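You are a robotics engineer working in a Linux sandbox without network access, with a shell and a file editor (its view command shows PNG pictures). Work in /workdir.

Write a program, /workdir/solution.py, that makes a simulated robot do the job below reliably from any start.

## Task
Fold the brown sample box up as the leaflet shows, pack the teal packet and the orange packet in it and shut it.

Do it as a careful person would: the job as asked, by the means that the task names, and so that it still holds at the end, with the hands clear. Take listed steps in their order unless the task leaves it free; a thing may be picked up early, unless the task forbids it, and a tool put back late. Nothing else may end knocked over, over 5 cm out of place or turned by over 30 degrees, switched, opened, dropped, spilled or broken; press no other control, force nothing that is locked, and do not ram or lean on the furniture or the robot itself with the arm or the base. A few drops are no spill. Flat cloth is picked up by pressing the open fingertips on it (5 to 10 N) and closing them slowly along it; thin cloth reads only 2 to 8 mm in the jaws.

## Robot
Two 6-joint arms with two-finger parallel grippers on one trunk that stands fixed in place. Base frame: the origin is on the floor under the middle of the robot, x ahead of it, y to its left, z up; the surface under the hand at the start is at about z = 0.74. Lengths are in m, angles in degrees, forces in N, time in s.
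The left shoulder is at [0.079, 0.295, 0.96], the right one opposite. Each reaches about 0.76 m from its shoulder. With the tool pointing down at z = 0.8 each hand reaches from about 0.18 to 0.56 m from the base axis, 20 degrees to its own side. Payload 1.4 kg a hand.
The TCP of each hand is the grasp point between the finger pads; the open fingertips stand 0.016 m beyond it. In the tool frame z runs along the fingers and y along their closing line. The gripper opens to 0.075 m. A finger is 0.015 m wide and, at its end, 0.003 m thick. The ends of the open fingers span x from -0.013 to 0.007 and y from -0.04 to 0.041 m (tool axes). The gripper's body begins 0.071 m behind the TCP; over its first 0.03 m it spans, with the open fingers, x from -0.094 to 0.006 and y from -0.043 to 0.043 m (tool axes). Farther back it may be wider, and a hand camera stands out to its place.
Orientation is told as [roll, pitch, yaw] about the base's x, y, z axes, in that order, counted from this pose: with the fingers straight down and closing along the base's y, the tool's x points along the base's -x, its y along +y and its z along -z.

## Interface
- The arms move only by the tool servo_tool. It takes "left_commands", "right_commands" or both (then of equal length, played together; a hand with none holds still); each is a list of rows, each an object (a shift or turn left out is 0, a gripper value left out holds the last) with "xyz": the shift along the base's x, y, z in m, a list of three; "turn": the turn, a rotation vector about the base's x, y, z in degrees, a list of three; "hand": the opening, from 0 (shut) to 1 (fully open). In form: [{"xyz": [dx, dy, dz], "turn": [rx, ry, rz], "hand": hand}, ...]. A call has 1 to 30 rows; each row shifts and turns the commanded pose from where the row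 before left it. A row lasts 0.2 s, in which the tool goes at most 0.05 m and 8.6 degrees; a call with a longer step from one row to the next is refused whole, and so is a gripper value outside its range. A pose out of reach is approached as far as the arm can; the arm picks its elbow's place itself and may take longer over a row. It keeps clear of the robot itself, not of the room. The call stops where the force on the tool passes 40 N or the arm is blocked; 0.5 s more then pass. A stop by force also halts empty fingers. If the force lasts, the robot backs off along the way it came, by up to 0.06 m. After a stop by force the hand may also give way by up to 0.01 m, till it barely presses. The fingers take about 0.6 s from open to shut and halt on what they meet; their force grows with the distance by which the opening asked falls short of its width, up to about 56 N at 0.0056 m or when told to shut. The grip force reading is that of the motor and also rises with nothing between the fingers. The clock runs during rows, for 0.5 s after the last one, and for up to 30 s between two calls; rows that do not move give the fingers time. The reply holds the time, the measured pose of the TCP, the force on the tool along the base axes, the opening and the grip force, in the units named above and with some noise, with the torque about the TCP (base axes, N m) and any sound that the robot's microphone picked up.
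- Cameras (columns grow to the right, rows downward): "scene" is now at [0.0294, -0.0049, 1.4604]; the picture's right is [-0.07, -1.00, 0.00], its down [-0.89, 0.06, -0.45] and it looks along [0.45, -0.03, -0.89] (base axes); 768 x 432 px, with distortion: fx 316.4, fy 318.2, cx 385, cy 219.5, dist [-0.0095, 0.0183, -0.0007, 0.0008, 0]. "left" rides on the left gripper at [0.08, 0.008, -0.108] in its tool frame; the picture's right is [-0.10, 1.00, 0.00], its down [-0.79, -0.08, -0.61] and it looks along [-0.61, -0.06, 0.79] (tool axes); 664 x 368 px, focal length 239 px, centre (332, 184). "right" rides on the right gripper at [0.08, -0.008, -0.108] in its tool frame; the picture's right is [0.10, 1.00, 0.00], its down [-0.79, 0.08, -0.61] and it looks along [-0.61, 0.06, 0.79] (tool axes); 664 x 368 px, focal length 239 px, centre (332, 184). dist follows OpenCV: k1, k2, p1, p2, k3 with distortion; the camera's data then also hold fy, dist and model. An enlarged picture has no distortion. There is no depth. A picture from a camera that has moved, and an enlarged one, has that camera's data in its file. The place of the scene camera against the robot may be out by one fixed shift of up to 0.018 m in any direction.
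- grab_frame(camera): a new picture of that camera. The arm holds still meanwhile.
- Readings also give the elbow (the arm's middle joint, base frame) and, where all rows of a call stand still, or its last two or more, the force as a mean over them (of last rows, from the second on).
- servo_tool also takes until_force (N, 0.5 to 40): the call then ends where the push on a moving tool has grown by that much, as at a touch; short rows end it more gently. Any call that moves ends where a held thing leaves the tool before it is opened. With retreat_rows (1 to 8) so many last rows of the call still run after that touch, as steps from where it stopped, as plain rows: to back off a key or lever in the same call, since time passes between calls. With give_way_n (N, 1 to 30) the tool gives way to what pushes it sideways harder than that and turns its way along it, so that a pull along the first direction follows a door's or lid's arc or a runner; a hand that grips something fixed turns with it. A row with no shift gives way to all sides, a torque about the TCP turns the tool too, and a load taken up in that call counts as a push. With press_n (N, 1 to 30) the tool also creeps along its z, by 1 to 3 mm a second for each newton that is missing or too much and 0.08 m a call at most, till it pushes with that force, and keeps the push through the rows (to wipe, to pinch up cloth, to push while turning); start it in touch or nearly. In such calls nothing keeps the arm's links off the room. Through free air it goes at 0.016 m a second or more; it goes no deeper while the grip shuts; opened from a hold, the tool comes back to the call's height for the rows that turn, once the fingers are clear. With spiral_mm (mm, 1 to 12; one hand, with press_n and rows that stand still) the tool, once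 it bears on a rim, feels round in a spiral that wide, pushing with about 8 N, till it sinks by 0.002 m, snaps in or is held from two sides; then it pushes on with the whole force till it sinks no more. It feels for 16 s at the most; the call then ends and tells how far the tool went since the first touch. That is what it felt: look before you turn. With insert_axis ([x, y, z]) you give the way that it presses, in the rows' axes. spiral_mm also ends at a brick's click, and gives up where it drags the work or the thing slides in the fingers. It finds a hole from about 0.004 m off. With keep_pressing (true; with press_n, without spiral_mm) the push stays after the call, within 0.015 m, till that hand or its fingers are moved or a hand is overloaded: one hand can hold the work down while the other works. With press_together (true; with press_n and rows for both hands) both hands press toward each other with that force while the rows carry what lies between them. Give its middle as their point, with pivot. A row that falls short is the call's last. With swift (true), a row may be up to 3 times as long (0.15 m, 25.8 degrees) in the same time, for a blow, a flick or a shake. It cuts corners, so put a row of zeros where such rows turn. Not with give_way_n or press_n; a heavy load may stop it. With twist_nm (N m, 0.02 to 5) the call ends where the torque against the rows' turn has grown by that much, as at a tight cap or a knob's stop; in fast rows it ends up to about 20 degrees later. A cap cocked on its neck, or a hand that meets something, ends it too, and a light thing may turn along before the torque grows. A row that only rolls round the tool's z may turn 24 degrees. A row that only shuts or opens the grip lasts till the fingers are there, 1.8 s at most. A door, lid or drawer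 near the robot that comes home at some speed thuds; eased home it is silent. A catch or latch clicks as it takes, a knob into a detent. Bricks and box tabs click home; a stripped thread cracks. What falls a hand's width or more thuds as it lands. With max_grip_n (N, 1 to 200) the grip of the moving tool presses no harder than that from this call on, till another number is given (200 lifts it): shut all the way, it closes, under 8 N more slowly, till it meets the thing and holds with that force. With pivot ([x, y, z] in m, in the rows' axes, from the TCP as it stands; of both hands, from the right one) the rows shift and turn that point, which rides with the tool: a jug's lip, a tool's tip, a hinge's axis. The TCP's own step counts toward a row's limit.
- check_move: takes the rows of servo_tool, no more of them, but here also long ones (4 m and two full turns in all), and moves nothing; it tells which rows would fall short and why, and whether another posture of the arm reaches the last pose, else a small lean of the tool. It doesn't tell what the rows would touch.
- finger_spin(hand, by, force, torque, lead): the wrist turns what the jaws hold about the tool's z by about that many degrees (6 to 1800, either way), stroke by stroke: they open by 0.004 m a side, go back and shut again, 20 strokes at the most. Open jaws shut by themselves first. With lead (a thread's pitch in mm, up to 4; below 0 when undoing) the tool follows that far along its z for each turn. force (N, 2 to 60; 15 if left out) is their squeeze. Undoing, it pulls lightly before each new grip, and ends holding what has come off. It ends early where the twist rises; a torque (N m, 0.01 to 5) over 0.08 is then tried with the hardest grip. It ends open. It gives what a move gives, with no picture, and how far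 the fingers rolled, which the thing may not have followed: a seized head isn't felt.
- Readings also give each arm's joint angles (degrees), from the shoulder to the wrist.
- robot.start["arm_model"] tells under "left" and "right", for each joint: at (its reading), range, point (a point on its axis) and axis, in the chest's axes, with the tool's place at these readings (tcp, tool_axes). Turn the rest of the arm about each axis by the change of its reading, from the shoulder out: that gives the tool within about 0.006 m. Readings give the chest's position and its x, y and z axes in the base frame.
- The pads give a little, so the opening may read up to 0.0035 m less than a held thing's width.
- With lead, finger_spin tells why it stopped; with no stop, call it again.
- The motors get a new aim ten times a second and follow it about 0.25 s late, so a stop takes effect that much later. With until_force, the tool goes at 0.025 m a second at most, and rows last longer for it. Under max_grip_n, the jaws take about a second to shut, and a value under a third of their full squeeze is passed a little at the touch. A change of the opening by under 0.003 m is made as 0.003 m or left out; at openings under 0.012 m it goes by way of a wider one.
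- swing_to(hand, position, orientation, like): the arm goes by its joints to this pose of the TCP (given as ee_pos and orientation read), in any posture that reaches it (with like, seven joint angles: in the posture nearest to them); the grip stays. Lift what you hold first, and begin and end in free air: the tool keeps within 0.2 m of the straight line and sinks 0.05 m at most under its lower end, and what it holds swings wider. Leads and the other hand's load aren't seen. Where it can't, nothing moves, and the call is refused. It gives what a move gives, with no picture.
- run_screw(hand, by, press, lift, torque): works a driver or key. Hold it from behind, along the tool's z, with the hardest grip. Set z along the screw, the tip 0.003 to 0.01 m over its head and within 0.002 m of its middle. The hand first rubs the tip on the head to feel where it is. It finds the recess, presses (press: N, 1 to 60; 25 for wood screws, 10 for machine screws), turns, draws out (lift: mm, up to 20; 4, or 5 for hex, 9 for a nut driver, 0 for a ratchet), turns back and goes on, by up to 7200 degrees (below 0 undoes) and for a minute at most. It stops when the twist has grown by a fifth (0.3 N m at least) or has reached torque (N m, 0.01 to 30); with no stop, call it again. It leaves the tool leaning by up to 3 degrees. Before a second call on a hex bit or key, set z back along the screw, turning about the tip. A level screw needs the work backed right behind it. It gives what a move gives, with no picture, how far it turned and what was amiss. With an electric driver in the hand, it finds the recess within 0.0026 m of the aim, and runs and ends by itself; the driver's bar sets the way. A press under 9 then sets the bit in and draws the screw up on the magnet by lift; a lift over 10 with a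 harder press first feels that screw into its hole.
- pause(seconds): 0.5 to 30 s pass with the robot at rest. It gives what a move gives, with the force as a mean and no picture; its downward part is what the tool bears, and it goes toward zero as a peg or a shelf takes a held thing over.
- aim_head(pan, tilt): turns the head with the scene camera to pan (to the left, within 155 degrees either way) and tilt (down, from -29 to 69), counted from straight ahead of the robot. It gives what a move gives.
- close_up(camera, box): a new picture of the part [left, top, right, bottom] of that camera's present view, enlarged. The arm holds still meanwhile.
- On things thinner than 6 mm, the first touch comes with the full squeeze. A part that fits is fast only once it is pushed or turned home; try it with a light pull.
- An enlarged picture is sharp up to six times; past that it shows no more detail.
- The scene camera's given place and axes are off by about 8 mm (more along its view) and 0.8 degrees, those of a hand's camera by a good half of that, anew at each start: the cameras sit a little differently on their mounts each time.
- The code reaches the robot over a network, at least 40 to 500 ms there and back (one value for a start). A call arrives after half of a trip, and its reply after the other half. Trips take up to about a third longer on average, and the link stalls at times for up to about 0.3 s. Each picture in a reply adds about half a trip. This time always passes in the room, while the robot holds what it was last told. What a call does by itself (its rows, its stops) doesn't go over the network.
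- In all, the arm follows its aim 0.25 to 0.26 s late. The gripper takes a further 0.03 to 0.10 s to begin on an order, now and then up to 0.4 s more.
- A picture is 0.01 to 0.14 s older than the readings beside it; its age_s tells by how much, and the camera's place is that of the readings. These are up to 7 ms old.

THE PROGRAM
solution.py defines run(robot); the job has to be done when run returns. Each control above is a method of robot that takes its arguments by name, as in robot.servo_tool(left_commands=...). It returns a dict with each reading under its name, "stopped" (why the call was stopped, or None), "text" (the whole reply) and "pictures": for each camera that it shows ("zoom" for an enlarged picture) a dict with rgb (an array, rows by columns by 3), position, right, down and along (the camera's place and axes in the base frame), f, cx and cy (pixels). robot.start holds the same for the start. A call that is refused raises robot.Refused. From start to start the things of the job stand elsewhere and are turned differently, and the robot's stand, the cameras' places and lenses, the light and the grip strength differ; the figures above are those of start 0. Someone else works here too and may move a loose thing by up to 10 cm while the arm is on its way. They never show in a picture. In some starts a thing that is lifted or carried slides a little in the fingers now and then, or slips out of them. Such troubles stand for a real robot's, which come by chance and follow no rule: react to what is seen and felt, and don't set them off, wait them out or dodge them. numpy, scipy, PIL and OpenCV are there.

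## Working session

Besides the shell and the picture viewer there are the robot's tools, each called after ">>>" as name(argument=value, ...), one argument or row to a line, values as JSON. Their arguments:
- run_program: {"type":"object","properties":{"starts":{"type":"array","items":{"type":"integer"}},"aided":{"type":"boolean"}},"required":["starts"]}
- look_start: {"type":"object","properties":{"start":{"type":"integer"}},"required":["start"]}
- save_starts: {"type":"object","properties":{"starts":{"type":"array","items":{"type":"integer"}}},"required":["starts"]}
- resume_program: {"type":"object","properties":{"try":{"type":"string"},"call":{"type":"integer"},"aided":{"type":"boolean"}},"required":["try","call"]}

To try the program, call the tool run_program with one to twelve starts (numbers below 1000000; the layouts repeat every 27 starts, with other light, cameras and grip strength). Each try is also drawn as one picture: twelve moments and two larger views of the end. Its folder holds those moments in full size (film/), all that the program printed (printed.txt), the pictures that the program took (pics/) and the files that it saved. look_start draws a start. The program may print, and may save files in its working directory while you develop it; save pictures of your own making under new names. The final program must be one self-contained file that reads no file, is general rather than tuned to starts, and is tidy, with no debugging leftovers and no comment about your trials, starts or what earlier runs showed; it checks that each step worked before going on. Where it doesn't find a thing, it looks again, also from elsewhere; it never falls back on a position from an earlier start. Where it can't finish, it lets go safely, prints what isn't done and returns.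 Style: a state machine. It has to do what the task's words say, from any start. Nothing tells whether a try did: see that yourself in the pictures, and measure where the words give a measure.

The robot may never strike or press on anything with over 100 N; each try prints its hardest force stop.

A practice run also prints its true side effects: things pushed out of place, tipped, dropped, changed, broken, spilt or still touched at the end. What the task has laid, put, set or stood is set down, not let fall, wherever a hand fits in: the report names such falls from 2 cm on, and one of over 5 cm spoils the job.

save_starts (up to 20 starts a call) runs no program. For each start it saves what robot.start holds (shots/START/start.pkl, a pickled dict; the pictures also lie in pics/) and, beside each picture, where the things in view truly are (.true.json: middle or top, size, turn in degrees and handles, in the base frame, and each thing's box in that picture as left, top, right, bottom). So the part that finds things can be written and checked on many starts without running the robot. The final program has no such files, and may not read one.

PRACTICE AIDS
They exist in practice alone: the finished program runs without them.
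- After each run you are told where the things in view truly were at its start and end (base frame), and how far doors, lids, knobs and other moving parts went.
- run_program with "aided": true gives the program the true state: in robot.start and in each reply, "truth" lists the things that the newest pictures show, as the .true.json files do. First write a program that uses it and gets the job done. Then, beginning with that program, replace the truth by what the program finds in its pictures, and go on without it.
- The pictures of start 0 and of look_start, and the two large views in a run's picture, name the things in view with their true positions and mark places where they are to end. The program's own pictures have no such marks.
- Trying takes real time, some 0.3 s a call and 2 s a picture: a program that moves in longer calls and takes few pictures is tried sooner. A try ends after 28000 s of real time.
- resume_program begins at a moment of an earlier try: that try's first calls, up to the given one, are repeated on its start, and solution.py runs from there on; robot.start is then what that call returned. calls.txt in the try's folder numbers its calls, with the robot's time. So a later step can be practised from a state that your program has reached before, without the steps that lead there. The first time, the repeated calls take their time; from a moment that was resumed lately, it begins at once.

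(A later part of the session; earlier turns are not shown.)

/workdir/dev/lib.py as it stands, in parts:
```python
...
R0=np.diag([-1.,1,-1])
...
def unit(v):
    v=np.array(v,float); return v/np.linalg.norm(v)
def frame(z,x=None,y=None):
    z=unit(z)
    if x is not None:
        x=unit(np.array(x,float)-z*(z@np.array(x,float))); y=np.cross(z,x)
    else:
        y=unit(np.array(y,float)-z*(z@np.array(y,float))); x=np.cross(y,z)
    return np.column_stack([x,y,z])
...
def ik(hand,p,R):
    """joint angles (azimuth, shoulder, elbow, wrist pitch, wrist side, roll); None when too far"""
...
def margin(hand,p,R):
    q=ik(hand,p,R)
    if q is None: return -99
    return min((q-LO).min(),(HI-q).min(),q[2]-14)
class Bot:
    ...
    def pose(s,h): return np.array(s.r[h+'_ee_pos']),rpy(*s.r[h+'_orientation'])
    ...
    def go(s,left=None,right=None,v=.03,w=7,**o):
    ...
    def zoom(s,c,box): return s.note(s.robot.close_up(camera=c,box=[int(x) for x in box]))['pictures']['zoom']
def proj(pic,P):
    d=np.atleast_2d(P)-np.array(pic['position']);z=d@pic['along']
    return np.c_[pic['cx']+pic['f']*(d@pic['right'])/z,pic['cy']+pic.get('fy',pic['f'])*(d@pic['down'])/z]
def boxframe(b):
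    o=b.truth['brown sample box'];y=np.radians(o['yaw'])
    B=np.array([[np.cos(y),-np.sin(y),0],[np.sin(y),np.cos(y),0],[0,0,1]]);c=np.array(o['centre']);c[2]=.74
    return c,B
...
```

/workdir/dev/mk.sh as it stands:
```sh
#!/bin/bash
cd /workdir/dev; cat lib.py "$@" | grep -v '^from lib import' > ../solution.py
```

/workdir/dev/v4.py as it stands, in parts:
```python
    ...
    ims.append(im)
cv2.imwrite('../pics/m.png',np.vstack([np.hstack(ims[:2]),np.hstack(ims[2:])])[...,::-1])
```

View /workdir/pics/m.png

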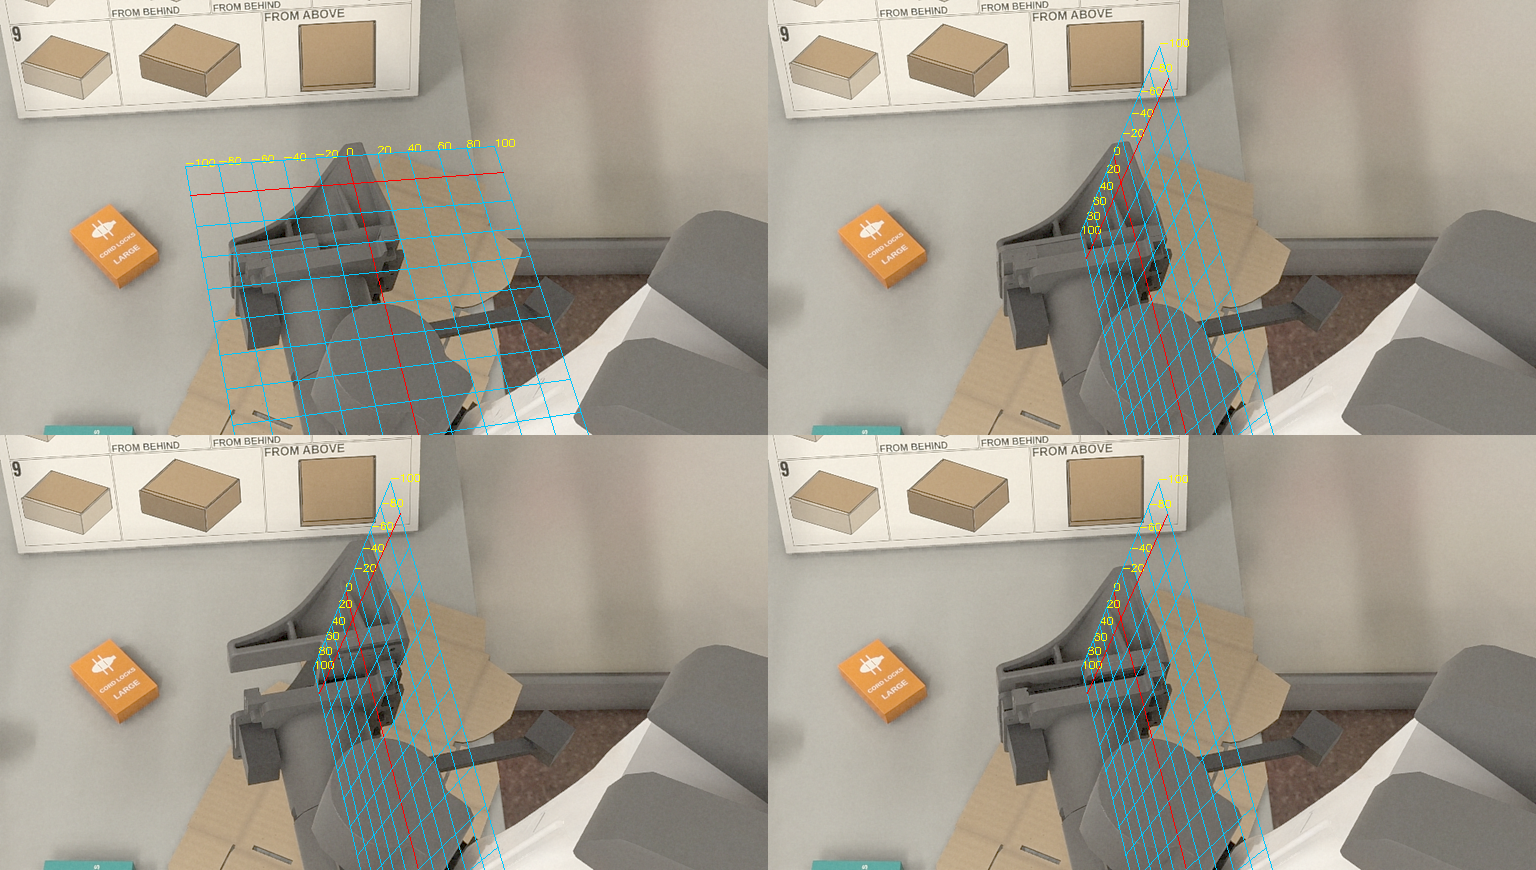

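```bash
cd /workdir/dev; cat > e5.py <<'E'
from lib import *
def cases():
    out=[]
    P=np.array([.53,-.03,.743])
    for g in (0.,1.):
        for a in (0,30,45,55,65,72,80,86):
            s,c=np.sin(np.radians(a)),np.cos(np.radians(a));e=unit([1,.15,0])
            R=frame(e*s-[0,0,c],y=-(-e*c-[0,0,s]))
            out.append(('y',a,g,P if a>30 else np.array([.42,-.05,.743]),R,np.array([0,-.0375*g,.016])))
    for a in (0,15,30,45,55):
        s,c=np.sin(np.radians(a)),np.cos(np.radians(a));e=unit([.15,-1,0])
        out.append(('-x',a,0.,np.array([.40,-.13,.743]),frame(e*s-[0,0,c],x=(e*c+[0,0,s])),np.array([0,0,.016])))
    for a in (15,30,45,55):
        s,c=np.sin(np.radians(a)),np.cos(np.radians(a));e=unit([1,.15,0])
        out.append(('+x',a,0.,P-[.05,0,0],frame(e*s-[0,0,c],x=-(e*c+[0,0,s])),np.array([0,0,.016])))
    return out
def run(robot):
    b=Bot(robot)
    b.go(left=[([.3,.45,1.0],None)])
    for nm,a,g,P,R,off in cases():
        if margin('right',P-R@off+[0,0,.09],R)<2 or margin('right',P-R@off,R)<2: print('skip',nm,a);continue
        b.go(right=[(b.cmd['right'][0]+[0,0,.05],None),(P-R@off+[0,0,.09],R,g)])
        z=.05
        for k in range(8):
            b.go(right=[(P-R@off+[0,0,z],R)],v=.015);p,Rm=b.pose('right');h=(p+Rm@off)[2]-.743
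            if h-z>.014:break
            z-=.012
        print(nm,a,g,'tip height',round(h*1000,1),'tilt',round(np.degrees(np.arccos(-Rm[2,2])),1),b.r['right_contact_force'][2])
        b.go(right=[(P-R@off+[0,0,.06],R)])
if __name__=='__main__':
    for nm,a,g,P,R,off in cases(): print(nm,a,g,ik('right',P-R@off,R))
E
python3 e5.py; sed -i '/^if __name__/,$d' e5.py; ./mk.sh e5.py
```

```text
y 0 0.0 [ 29.3952  46.6889  91.282   42.0291   0.     110.8644]
y 30 0.0 [ 34.9199  33.9054 127.2658  -8.5186 -12.8402 113.2529]
y 45 0.0 [ 30.7121  48.0656 112.1528 -23.018  -15.4835 106.0821]
y 55 0.0 [ 31.853   51.73   118.4004 -42.8045 -18.9234 103.8898]
y 65 0.0 [ 32.8199  58.417  121.1356 -62.4586 -21.8885 100.798 ]
y 72 0.0 [ 33.3462  64.4817 120.7628 -75.5485 -23.5253  98.1318]
y 80 0.0 [ 33.7574  72.2305 117.9709 -89.1718 -24.8172  94.677 ]
y 86 0.0 [ 33.9162  78.2818 114.2706 -98.1265 -25.3192  91.8959]
y 0 1.0 [ 27.7165  53.6373  77.8222  48.5404   0.     109.1858]
y 30 1.0 [ 32.6626  34.4217 119.1524  -1.3586 -11.7955 111.2048]
y 45 1.0 [ 29.3803  46.7773 105.2792 -15.1178 -14.5763 105.0724]
y 55 1.0 [ 30.6543  47.7571 114.2937 -34.9666 -17.9686 103.1257]
y 65 1.0 [ 31.8551  52.1261 120.0451 -55.2494 -21.029  100.3272]
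y 72 1.0 [ 32.6046  57.038  121.8842 -69.333  -22.827   97.8606]
y 80 1.0 [ 33.3224  64.0734 121.5908 -84.6726 -24.3903  94.5857]
y 86 1.0 [ 33.7377  69.9703 119.6644 -95.2153 -25.1412  91.8806]
-x 0 0.0 [ 32.6303  42.3132  99.6355  38.0513   0.     -65.9005]
-x 15 0.0 [ 38.372   50.0881  89.6986  47.8078 -12.9736 -59.294 ]
-x 30 0.0 [ 42.868   60.821   76.5126  60.7049 -24.385  -51.7342]
-x 45 0.0 [ 46.0618  74.9551  58.3938  78.0004 -34.1078 -42.6292]
-x 55 0.0 [ 47.4838  87.9922  39.7867  94.1403 -39.5702 -35.3556]
+x 15 0.0 [32.9568 58.2482 68.0256 40.0158 -6.1439 23.6867]
+x 30 0.0 [ 35.4951  47.4918  92.6805  12.598  -13.1039  23.7774]
+x 45 0.0 [ 38.3167  43.3589 110.3399 -14.6532 -20.5646  22.0348]
+x 55 0.0 [ 40.2386  44.4862 118.9453 -33.9751 -25.5016  19.5121]
```

>>> run_program(
  starts=[0],
  aided=true,
)

```text
start 0: the program ran to its end; ended at 156 s after 119 calls; force stops 0; side effects: none; picture: runs/014_start0/film.png
truly, at the start (base frame, m): brown sample box middle [0.386, -0.034, 0.741], turned -114.0 degrees; teal packet middle [0.317, 0.179, 0.749], turned -1.0 degrees; brown sample box inside top [0.388, -0.035, 0.743], turned -114.0 degrees; orange packet middle [0.532, 0.175, 0.749], turned -48.0 degrees; brown sample box right side middle [0.348, -0.122, 0.741], turned to -0.0 degrees (shut 90.0, open 0.0); brown sample box right front ear middle [0.268, -0.086, 0.741], turned to -0.0 degrees (shut 90.0, open 0.0); spool of white cord middle [0.45, 0.31, 0.763], turned 180.0 degrees; brown sample box front wall middle [0.308, 0.0, 0.741], turned to -0.0 degrees (shut 90.0, open 0.0); brown sample box wall top middle [0.283, 0.011, 0.741], turned to -0.0 degrees (shut 90.0, open 0.0); brown sample box right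 back ear middle [0.426, -0.156, 0.741], turned to 0.0 degrees (shut 90.0, open 0.0); brown sample box inner wall middle [0.258, 0.022, 0.741], turned to 0.0 degrees (shut 90.0, open 0.0); brown sample box left front ear middle [0.345, 0.088, 0.741], turned to -0.0 degrees (shut 90.0, open 0.0); brown sample box back wall middle [0.465, -0.069, 0.741], turned to -0.0 degrees (shut 90.0, open 0.0); brown sample box left side middle [0.425, 0.053, 0.741], turned to -0.0 degrees (shut 90.0, open 0.0); brown sample box left back ear middle [0.503, 0.019, 0.741], turned to 0.0 degrees (shut 90.0, open 0.0); brown sample box right lid wing middle [0.507, -0.18, 0.741], turned to 0.0 degrees (shut 90.0, open 0.0)
truly, at the end (base frame, m): brown sample box middle [0.43, -0.01, 0.742], turned -112.0 degrees; teal packet middle [0.317, 0.179, 0.749], turned -1.0 degrees; brown sample box inside top [0.432, -0.011, 0.743], turned -112.0 degrees; orange packet middle [0.532, 0.175, 0.749], turned -48.0 degrees; brown sample box back wall middle [0.509, -0.043, 0.742], turned to 0.0 degrees (shut 90.0, open 0.0); brown sample box left back ear middle [0.545, 0.045, 0.742], turned to 0.0 degrees (shut 90.0, open 0.0); brown sample box left lid wing middle [0.619, 0.004, 0.742], turned to 0.0 degrees (shut 90.0, open 0.0); brown sample box lid middle [0.584, -0.074, 0.741], turned to -0.0 degrees (shut 90.0, open 0.0); brown sample box left side middle [0.467, 0.078, 0.742], turned to 0.0 degrees (shut 90.0, open 0.0); brown sample box right back ear middle [0.473, -0.131, 0.742], turned to 0.0 degrees (shut 90.0, open 0.0); brown sample box lid flap middle [0.654, -0.102, 0.742], turned to 0.0 degrees (shut 90.0, open 0.0); brown sample box right lid wing middle [0.554, -0.153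, 0.742], turned to 0.0 degrees (shut 90.0, open 0.0); brown sample box right side middle [0.394, -0.099, 0.742], turned to 0.0 degrees (shut 90.0, open 0.0); brown sample box front wall middle [0.351, 0.022, 0.742], turned to 0.0 degrees (shut 90.0, open 0.0); brown sample box left front ear middle [0.386, 0.111, 0.742], turned to 0.0 degrees (shut 90.0, open 0.0); brown sample box wall top middle [0.325, 0.033, 0.742], turned to -0.0 degrees (shut 90.0, open 0.0)
truly, parts that move: brown sample box right side turns from 90 (shut) to 0 (open) degrees: -0 at the start, -0 to -0 on the way, 0 at the end; brown sample box right front ear turns from 90 (shut) to 0 (open) degrees: -0 at the start, -0 to -0 on the way, 0 at the end; brown sample box front wall turns from 90 (shut) to 0 (open) degrees: -0 at the start, -0 to -0 on the way, 0 at the end; brown sample box wall top turns from 90 (shut) to 0 (open) degrees: -0 at the start, -0 to -0 on the way, -0 at the end; brown sample box right back ear turns from 90 (shut) to 0 (open) degrees: 0 at the start, 0 to 0 on the way, 0 at the end; brown sample box inner wall turns from 90 (shut) to 0 (open) degrees: 0 at the start, 0 to 0 on the way, -0 at the end; brown sample box left front ear turns from 90 (shut) to 0 (open) degrees: -0 at the start, -0 to -0 on the way, 0 at the end; brown sample box back wall turns from 90 (shut) to 0 (open) degrees: -0 at the start, -0 to -0 on the way, 0 at the end
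y 0 0.0 tip height 0.7 tilt 0.6 9.4
y 30 0.0 tip height 10.1 tilt 32.6 8.5
y 45 0.0 tip height 14.3 tilt 48.1 6.2
y 55 0.0 tip height 16.7 tilt 56.5 4.2
y 65 0.0 tip height 18.2 tilt 66.9 5.6
y 72 0.0 tip height 29.1 tilt 73.4 6.5
skip y 80
skip y 86
y 0 1.0 tip height 1.3 tilt 0.8 8.7
y 30 1.0 tip height 8.5 tilt 31.4 9.2
y 45 1.0 tip height 14.0 tilt 47.7 6.7
y 55 1.0 tip height 16.9 tilt 56.6 4.9
y 65 1.0 tip height 18.5 tilt 66.8 6.5
y 72 1.0 tip height 19.7 tilt 73.7 7.0
y 80 1.0 tip height 28.4 tilt 81.4 8.2
skip y 86
-x 0 0.0 tip height 102.6 tilt 77.6 4.7
-x 15 0.0 tip height 103.1 tilt 82.1 4.6
-x 30 0.0 tip height 103.9 tilt 87.0 4.2
skip -x 45
skip -x 55
+x 15 0.0 tip height 122.2 tilt 90.9 3.9
+x 30 0.0 tip height 139.3 tilt 91.0 1.6
+x 45 0.0 tip height 152.2 tilt 91.2 6.4
+x 55 0.0 tip height 167.5 tilt 91.5 5.1
```

```bash
cd /workdir/dev; cat > rect.py <<'E'
from lib import *
def load(f):
    c=json.load(open(f+'.json'));c['rgb']=cv2.imread(f+'.png')[...,::-1];return c
yaw=np.radians(-113.7);B=np.array([[np.cos(yaw),-np.sin(yaw),0],[np.sin(yaw),np.cos(yaw),0],[0,0,1]])
S=4
def rect(c,cen,x0,x1,y0,y1):
    X,Y=np.meshgrid(np.arange(x0*S,x1*S)/S,np.arange(y1*S,y0*S,-1)/S)
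    P=cen+np.stack([X,Y,0*X],-1).reshape(-1,3)@B.T/1000
    u=proj(c,P).reshape(*X.shape,2).astype(np.float32)
    im=cv2.remap(c['rgb'],u[...,0],u[...,1],cv2.INTER_CUBIC)
    im=np.clip(im*1.7,0,255).astype(np.uint8)
    for x in range(x0,x1,10):
        for y in range(y0,y1,10):
            cv2.circle(im,((x-x0)*S,(y1-y)*S),1,(0,0,255) if x%50 or y%50 else (255,0,0),-1)
    for x in range(x0,x1,20): cv2.putText(im,str(x),((x-x0)*S-8,12),0,.4,(255,255,0))
    for y in range(y0,y1,20): cv2.putText(im,str(y),(0,(y1-y)*S+4),0,.4,(255,255,0))
    return im
cen=np.array([.4065,-.0445,.743])
a=rect(load('../runs/003_start0/pics/009_zoom'),cen,-140,140,40,280)
b=rect(load('../runs/003_start0/pics/010_zoom'),cen,-140,140,-180,-20)
cv2.imwrite('../pics/m.png',np.vstack([a,b])[...,::-1])
E
python3 rect.py
```

```text
(no output)
```

View /workdir/pics/m.png

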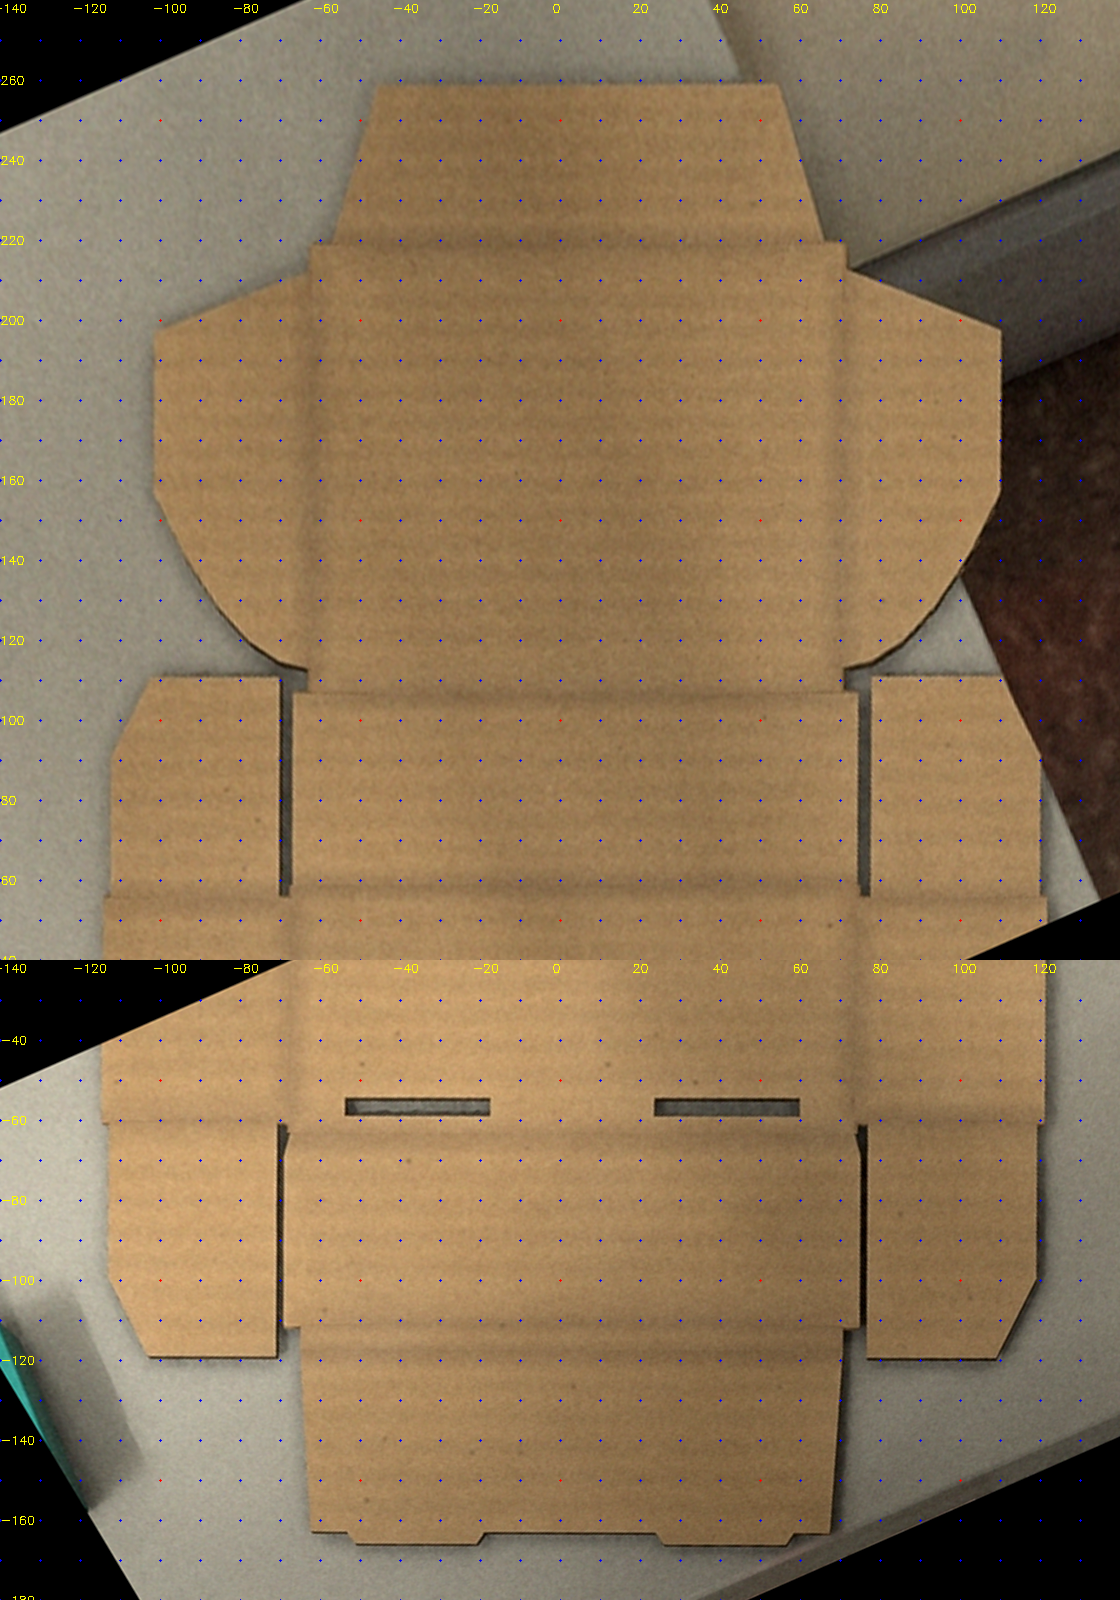

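```bash
cd /workdir/dev; cat >> lib.py <<'E'
def fk(hand,q):
    az,q2,q4,q5,side,roll=np.radians(q)
    e=np.array([np.cos(az),np.sin(az),0]); n=np.array([-e[1],e[0],0]); up=np.array([0,0,1.])
    d=lambda a:e*np.cos(a)+up*np.sin(a)
    a1=np.pi/2-q2; a2=np.radians(103.755)-q2-q4; a3=np.pi/2-q2-q4-q5
    W=np.array([.06,.3 if hand=='left' else -.3,.96])+.02*e+.264*d(a1)+.25225*d(a2)+.074*d(a3)
    z=d(a3)*np.cos(side)+n*np.sin(side); x0=d(a3-np.pi/2); y0=np.cross(z,x0)
    x=x0*np.cos(roll)+y0*np.sin(roll); R=np.column_stack([x,np.cross(z,x),z])
    return W+R@np.array([.044,0,.16625]),R
def jpath(b,h,p,R,g=None,n=None):
    q0=ik(h,*b.cmd[h]);q1=ik(h,p,R)
    n=n or max(1,int(np.ceil(np.abs(q1-q0).max()/6)))
    return [(*fk(h,q0+(q1-q0)*k/n),g) for k in range(1,n+1)]
def load(f):
    c=json.load(open(f+'.json'));c['rgb']=cv2.imread(f+'.png')[...,::-1];return c
E
cat > e6.py <<'E'
from lib import *
def plan(h,c,rng,n):
    out=[]
    while len(out)<n:
        q=np.array([rng.uniform(0,50)*(1 if h=='right' else -1),rng.uniform(10,80),rng.uniform(40,150),rng.uniform(-70,80),rng.uniform(-65,65),rng.uniform(-110,110)])
        p,R=fk(h,q)
        cam=p+R@[.08,0,-.108];al=R@[-.61,0,.79]
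        body=[p+R@v for v in([.0,.04,.016],[0,-.04,.016],[-.1,.05,-.07],[-.1,-.05,-.07],[.1,0,-.1],[-.044,0,-.17])]
        if min(x[2] for x in body)<.785 or p[2]>.87 or max(x[0] for x in body)>.62 or abs(p[1]-c[1])>.15: continue
        d=R.T@(c-cam)
        if unit(d)@unit([-.25,0,.95])<.92 or np.linalg.norm(d)>.3: continue
        out.append(q)
    out.sort(key=lambda q:q[5])
    return out
def run(robot):
    b=Bot(robot);c,B=boxframe(b);rng=np.random.default_rng(1);log=[]
    tr=dict(b.truth)
    b.go(left=[([.3,.45,1.0],R0,1.)],right=[([.3,-.45,1.0],R0,1.)])
    for h in('left','right'):
        for k,q in enumerate(plan(h,c,rng,22)):
            p,R=fk(h,q)
            b.go(**{h:[(b.cmd[h][0]+[0,0,.04],None)]+jpath(b,h,p+[0,0,.04],R)+[(p,R)]})
            if k%3==2: b.go(**{h:[(p+[0,0,.015],R)]})
            pic=b.pic(h);log.append((h,b.cmd[h],b.pose(h),pic))
        b.go(**{h:[(b.cmd[h][0]+[0,0,.06],None)]+jpath(b,h,[.3,.45 if h=='left' else -.45,1.],R0)})
    robot.aim_head(pan=0,tilt=60);sc=b.pic('scene');u=proj(sc,c+B@[0,.05,0])[0]
    z=b.zoom('scene',[u[0]-160,u[1]-90,u[0]+160,u[1]+90])
    pickle.dump((tr,log,sc,z,b.truth),open('cal.pkl','wb'))
E
python3 - <<'E'
from e6 import *
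q=np.array([20,30,100,-20,40,70.]);print(ik('left',*fk('left',q)))
print(np.array(plan('left',np.array([.386,-.034,.74]),np.random.default_rng(1),22)).round())
E
./mk.sh e6.py
```

```text
[ 20.  30. 100. -20.  40.  70.]
[[ -38.   18.  117.   34.    6. -109.]
 [ -38.   49.   75.   52.  -12. -107.]
 [ -27.   23.  128.   10.  -26.  -79.]
 [ -21.   45.   89.   37.  -29.  -71.]
 [ -34.   54.   64.   56.  -25.  -69.]
 [ -39.   40.   83.   47.   18.  -67.]
 [ -24.   21.  125.   16.  -26.  -66.]
 [ -27.   26.  148.  -50.  -23.  -64.]
 [ -46.   16.  119.   18.   23.  -51.]
 [ -13.   43.  100.   15.  -48.  -51.]
 [ -32.   32.   96.   31.  -19.  -48.]
 [ -34.   12.  138.   -1.  -18.  -46.]
 [ -35.   20.  130.  -13.  -24.  -39.]
 [  -7.   40.  126.  -43.  -64.  -30.]
 [ -15.   48.   88.   51.  -54.  -29.]
 [ -34.   41.   86.   36.  -25.    3.]
 [ -39.   29.   97.   24.   -1.    4.]
 [ -14.   60.   64.   74.  -54.   42.]
 [ -49.   53.   63.   51.   -8.   47.]
 [ -23.   66.   40.   69.  -53.   59.]
 [ -26.   20.  132.  -14.  -59.   60.]
 [ -47.   37.   90.   40.   -9.  109.]]
```

>>> run_program(
  starts=[0,8,16],
  aided=true,
)

```text
start 0: the program ran to its end; ended at 91 s after 109 calls; force stops 0; side effects: none; picture: runs/015_start0/film.png
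truly, at the start (base frame, m): brown sample box middle [0.386, -0.034, 0.741], turned -114.0 degrees; teal packet middle [0.317, 0.179, 0.749], turned -1.0 degrees; brown sample box inside top [0.388, -0.035, 0.743], turned -114.0 degrees; orange packet middle [0.532, 0.175, 0.749], turned -48.0 degrees; brown sample box right side middle [0.348, -0.122, 0.741], turned to -0.0 degrees (shut 90.0, open 0.0); brown sample box right front ear middle [0.268, -0.086, 0.741], turned to -0.0 degrees (shut 90.0, open 0.0); spool of white cord middle [0.45, 0.31, 0.763], turned 180.0 degrees; brown sample box front wall middle [0.308, 0.0, 0.741], turned to -0.0 degrees (shut 90.0, open 0.0); brown sample box wall top middle [0.283, 0.011, 0.741], turned to -0.0 degrees (shut 90.0, open 0.0); brown sample box right back ear middle [0.426, -0.156, 0.741], turned to 0.0 degrees (shut 90.0, open 0.0); brown sample box inner wall middle [0.258, 0.022, 0.741], turned to 0.0 degrees (shut 90.0, open 0.0); brown sample box left front ear middle [0.345, 0.088, 0.741], turned to -0.0 degrees (shut 90.0, open 0.0); brown sample box back wall middle [0.465, -0.069, 0.741], turned to -0.0 degrees (shut 90.0, open 0.0); brown sample box left side middle [0.425, 0.053, 0.741], turned to -0.0 degrees (shut 90.0, open 0.0); brown sample box left back ear middle [0.503, 0.019, 0.741], turned to 0.0 degrees (shut 90.0, open 0.0); brown sample box right lid wing middle [0.507, -0.18, 0.741], turned to 0.0 degrees (shut 90.0, open 0.0)
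truly, at the end (base frame, m): brown sample box middle [0.386, -0.034, 0.741], turned -114.0 degrees; teal packet middle [0.317, 0.179, 0.749], turned -1.0 degrees; brown sample box inside top [0.388, -0.035, 0.743], turned -114.0 degrees; orange packet middle [0.532, 0.175, 0.749], turned -48.0 degrees; spool of white cord middle [0.45, 0.31, 0.763], turned 180.0 degrees; blue shorts middle [0.494, 0.58, 0.773], its own corners (two of the hem, then the upper outer ends) [[0.449, 0.591, 0.741], [0.457, 0.462, 0.741], [0.562, 0.462, 0.746], [0.587, 0.611, 0.742]], the middle of its top edge [0.514, 0.505, 0.741], 18% lying open; brown sample box right back ear middle [0.426, -0.156, 0.741], turned to 0.0 degrees (shut 90.0, open 0.0); brown sample box right side middle [0.348, -0.122, 0.741], turned to -0.0 degrees (shut 90.0, open 0.0)
truly, parts that move: brown sample box right side turns from 90 (shut) to 0 (open) degrees: -0 at the start, -0 to -0 on the way, -0 at the end; brown sample box right front ear turns from 90 (shut) to 0 (open) degrees: -0 at the start, -0 to -0 on the way, -0 at the end; brown sample box front wall turns from 90 (shut) to 0 (open) degrees: -0 at the start, -0 to -0 on the way, -0 at the end; brown sample box wall top turns from 90 (shut) to 0 (open) degrees: -0 at the start, -0 to -0 on the way, -0 at the end; brown sample box right back ear turns from 90 (shut) to 0 (open) degrees: 0 at the start, 0 to 0 on the way, 0 at the end; brown sample box inner wall turns from 90 (shut) to 0 (open) degrees: 0 at the start, 0 to 0 on the way, 0 at the end; brown sample box left front ear turns from 90 (shut) to 0 (open) degrees: -0 at the start, -0 to -0 on the way, -0 at the end; brown sample box back wall turns from 90 (shut) to 0 (open)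 degrees: -0 at the start, -0 to -0 on the way, -0 at the end

start 8: the program ran to its end; ended at 61 s after 108 calls; force stops 0; side effects: none; picture: runs/015_start8/film.png
truly, at the start (base frame, m): brown sample box middle [0.347, -0.004, 0.741], turned -75.0 degrees; teal packet middle [0.409, 0.184, 0.749], turned 95.0 degrees; brown sample box inside top [0.349, -0.003, 0.743], turned -75.0 degrees; orange packet middle [0.279, 0.216, 0.749], turned -132.0 degrees; brown sample box front wall middle [0.264, -0.026, 0.741], turned to -0.0 degrees (shut 90.0, open 0.0); brown sample box wall top middle [0.238, -0.034, 0.741], turned to -0.0 degrees (shut 90.0, open 0.0); brown sample box right front ear middle [0.288, -0.119, 0.741], turned to -0.0 degrees (shut 90.0, open 0.0); brown sample box inner wall middle [0.212, -0.041, 0.741], turned to 0.0 degrees (shut 90.0, open 0.0); spool of white cord middle [0.4, 0.31, 0.763], turned 180.0 degrees; brown sample box right side middle [0.372, -0.096, 0.741], turned to -0.0 degrees (shut 90.0, open 0.0); brown sample box left back ear middle [0.404, 0.111, 0.741], turned to 0.0 degrees (shut 90.0, open 0.0); brown sample box left side middle [0.322, 0.088, 0.741], turned to -0.0 degrees (shut 90.0, open 0.0); brown sample box left front ear middle [0.238, 0.065, 0.741], turned to -0.0 degrees (shut 90.0, open 0.0); brown sample box left lid wing middle [0.488, 0.122, 0.741], turned to 0.0 degrees (shut 90.0, open 0.0); brown sample box back wall middle [0.43, 0.019, 0.741], turned to -0.0 degrees (shut 90.0, open 0.0); brown sample box right back ear middle [0.454, -0.074, 0.741], turned to 0.0 degrees (shut 90.0, open 0.0)
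truly, at the end (base frame, m): brown sample box middle [0.347, -0.004, 0.741], turned -75.0 degrees; teal packet middle [0.409, 0.184, 0.749], turned 95.0 degrees; brown sample box inside top [0.349, -0.003, 0.743], turned -75.0 degrees; orange packet middle [0.279, 0.216, 0.749], turned -132.0 degrees; spool of white cord middle [0.4, 0.31, 0.763], turned 180.0 degrees; blue shorts middle [0.444, 0.581, 0.773], its own corners (two of the hem, then the upper outer ends) [[0.399, 0.591, 0.741], [0.407, 0.462, 0.741], [0.512, 0.462, 0.746], [0.537, 0.611, 0.742]], the middle of its top edge [0.464, 0.505, 0.741], 18% lying open; brown sample box right front ear middle [0.288, -0.119, 0.741], turned to -0.0 degrees (shut 90.0, open 0.0)
truly, parts that move: brown sample box front wall turns from 90 (shut) to 0 (open) degrees: -0 at the start, -0 to -0 on the way, -0 at the end; brown sample box wall top turns from 90 (shut) to 0 (open) degrees: -0 at the start, -0 to -0 on the way, -0 at the end; brown sample box right front ear turns from 90 (shut) to 0 (open) degrees: -0 at the start, -0 to -0 on the way, -0 at the end; brown sample box inner wall turns from 90 (shut) to 0 (open) degrees: 0 at the start, 0 to 0 on the way, 0 at the end; brown sample box right side turns from 90 (shut) to 0 (open) degrees: -0 at the start, -0 to -0 on the way, -0 at the end; brown sample box left back ear turns from 90 (shut) to 0 (open) degrees: 0 at the start, 0 to 0 on the way, 0 at the end; brown sample box left side turns from 90 (shut) to 0 (open) degrees: -0 at the start, -0 to -0 on the way, -0 at the end; brown sample box left front ear turns from 90 (shut) to 0 (open) degrees: -0 at the start, -0 to -0 on the way, -0 at the end

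start 16: the program ran to its end; ended at 80 s after 109 calls; force stops 0; side effects: none; picture: runs/015_start16/film.png
truly, at the start (base frame, m): brown sample box middle [0.403, -0.087, 0.741], turned -98.0 degrees; teal packet middle [0.388, 0.104, 0.749], turned 88.0 degrees; brown sample box inside top [0.405, -0.088, 0.743], turned -98.0 degrees; orange packet middle [0.506, 0.095, 0.749], turned -90.0 degrees; brown sample box right front ear middle [0.304, -0.171, 0.741], turned to -0.0 degrees (shut 90.0, open 0.0); brown sample box wall top middle [0.291, -0.073, 0.741], turned to -0.0 degrees (shut 90.0, open 0.0); brown sample box front wall middle [0.318, -0.076, 0.741], turned to -0.0 degrees (shut 90.0, open 0.0); brown sample box inner wall middle [0.264, -0.069, 0.741], turned to -0.0 degrees (shut 90.0, open 0.0); brown sample box right side middle [0.391, -0.182, 0.741], turned to -0.0 degrees (shut 90.0, open 0.0); brown sample box left front ear middle [0.329, 0.019, 0.741], turned to -0.0 degrees (shut 90.0, open 0.0); brown sample box left side middle [0.416, 0.007, 0.741], turned to -0.0 degrees (shut 90.0, open 0.0); spool of white cord middle [0.5, 0.21, 0.763], turned 180.0 degrees; brown sample box right back ear middle [0.475, -0.193, 0.741], turned to 0.0 degrees (shut 90.0, open 0.0); brown sample box back wall middle [0.488, -0.099, 0.741], turned to -0.0 degrees (shut 90.0, open 0.0); brown sample box left back ear middle [0.5, -0.004, 0.741], turned to 0.0 degrees (shut 90.0, open 0.0); brown sample box right lid wing middle [0.56, -0.193, 0.741], turned to 0.0 degrees (shut 90.0, open 0.0)
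truly, at the end (base frame, m): brown sample box middle [0.403, -0.087, 0.741], turned -98.0 degrees; teal packet middle [0.388, 0.104, 0.749], turned 88.0 degrees; brown sample box inside top [0.405, -0.088, 0.743], turned -98.0 degrees; orange packet middle [0.506, 0.095, 0.749], turned -90.0 degrees; blue shorts middle [0.544, 0.48, 0.773], its own corners (two of the hem, then the upper outer ends) [[0.498, 0.491, 0.741], [0.507, 0.362, 0.741], [0.612, 0.362, 0.746], [0.637, 0.511, 0.742]], the middle of its top edge [0.564, 0.405, 0.741], 18% lying open; brown sample box right front ear middle [0.304, -0.171, 0.741], turned to -0.0 degrees (shut 90.0, open 0.0); brown sample box right side middle [0.391, -0.182, 0.741], turned to -0.0 degrees (shut 90.0, open 0.0); spool of white cord middle [0.5, 0.21, 0.763], turned 180.0 degrees; brown sample box right back ear middle [0.475, -0.193, 0.741], turned to 0.0 degrees (shut 90.0, open 0.0)
truly, parts that move: brown sample box right front ear turns from 90 (shut) to 0 (open) degrees: -0 at the start, -0 to -0 on the way, -0 at the end; brown sample box wall top turns from 90 (shut) to 0 (open) degrees: -0 at the start, -0 to -0 on the way, -0 at the end; brown sample box front wall turns from 90 (shut) to 0 (open) degrees: -0 at the start, -0 to -0 on the way, -0 at the end; brown sample box inner wall turns from 90 (shut) to 0 (open) degrees: -0 at the start, -0 to -0 on the way, -0 at the end; brown sample box right side turns from 90 (shut) to 0 (open) degrees: -0 at the start, -0 to -0 on the way, -0 at the end; brown sample box left front ear turns from 90 (shut) to 0 (open) degrees: -0 at the start, -0 to -0 on the way, -0 at the end; brown sample box left side turns from 90 (shut) to 0 (open) degrees: -0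 at the start, -0 to -0 on the way, -0 at the end; brown sample box right back ear turns from 90 (shut) to 0 (open) degrees: 0 at the start, 0 to 0 on the way, 0 at the end
```

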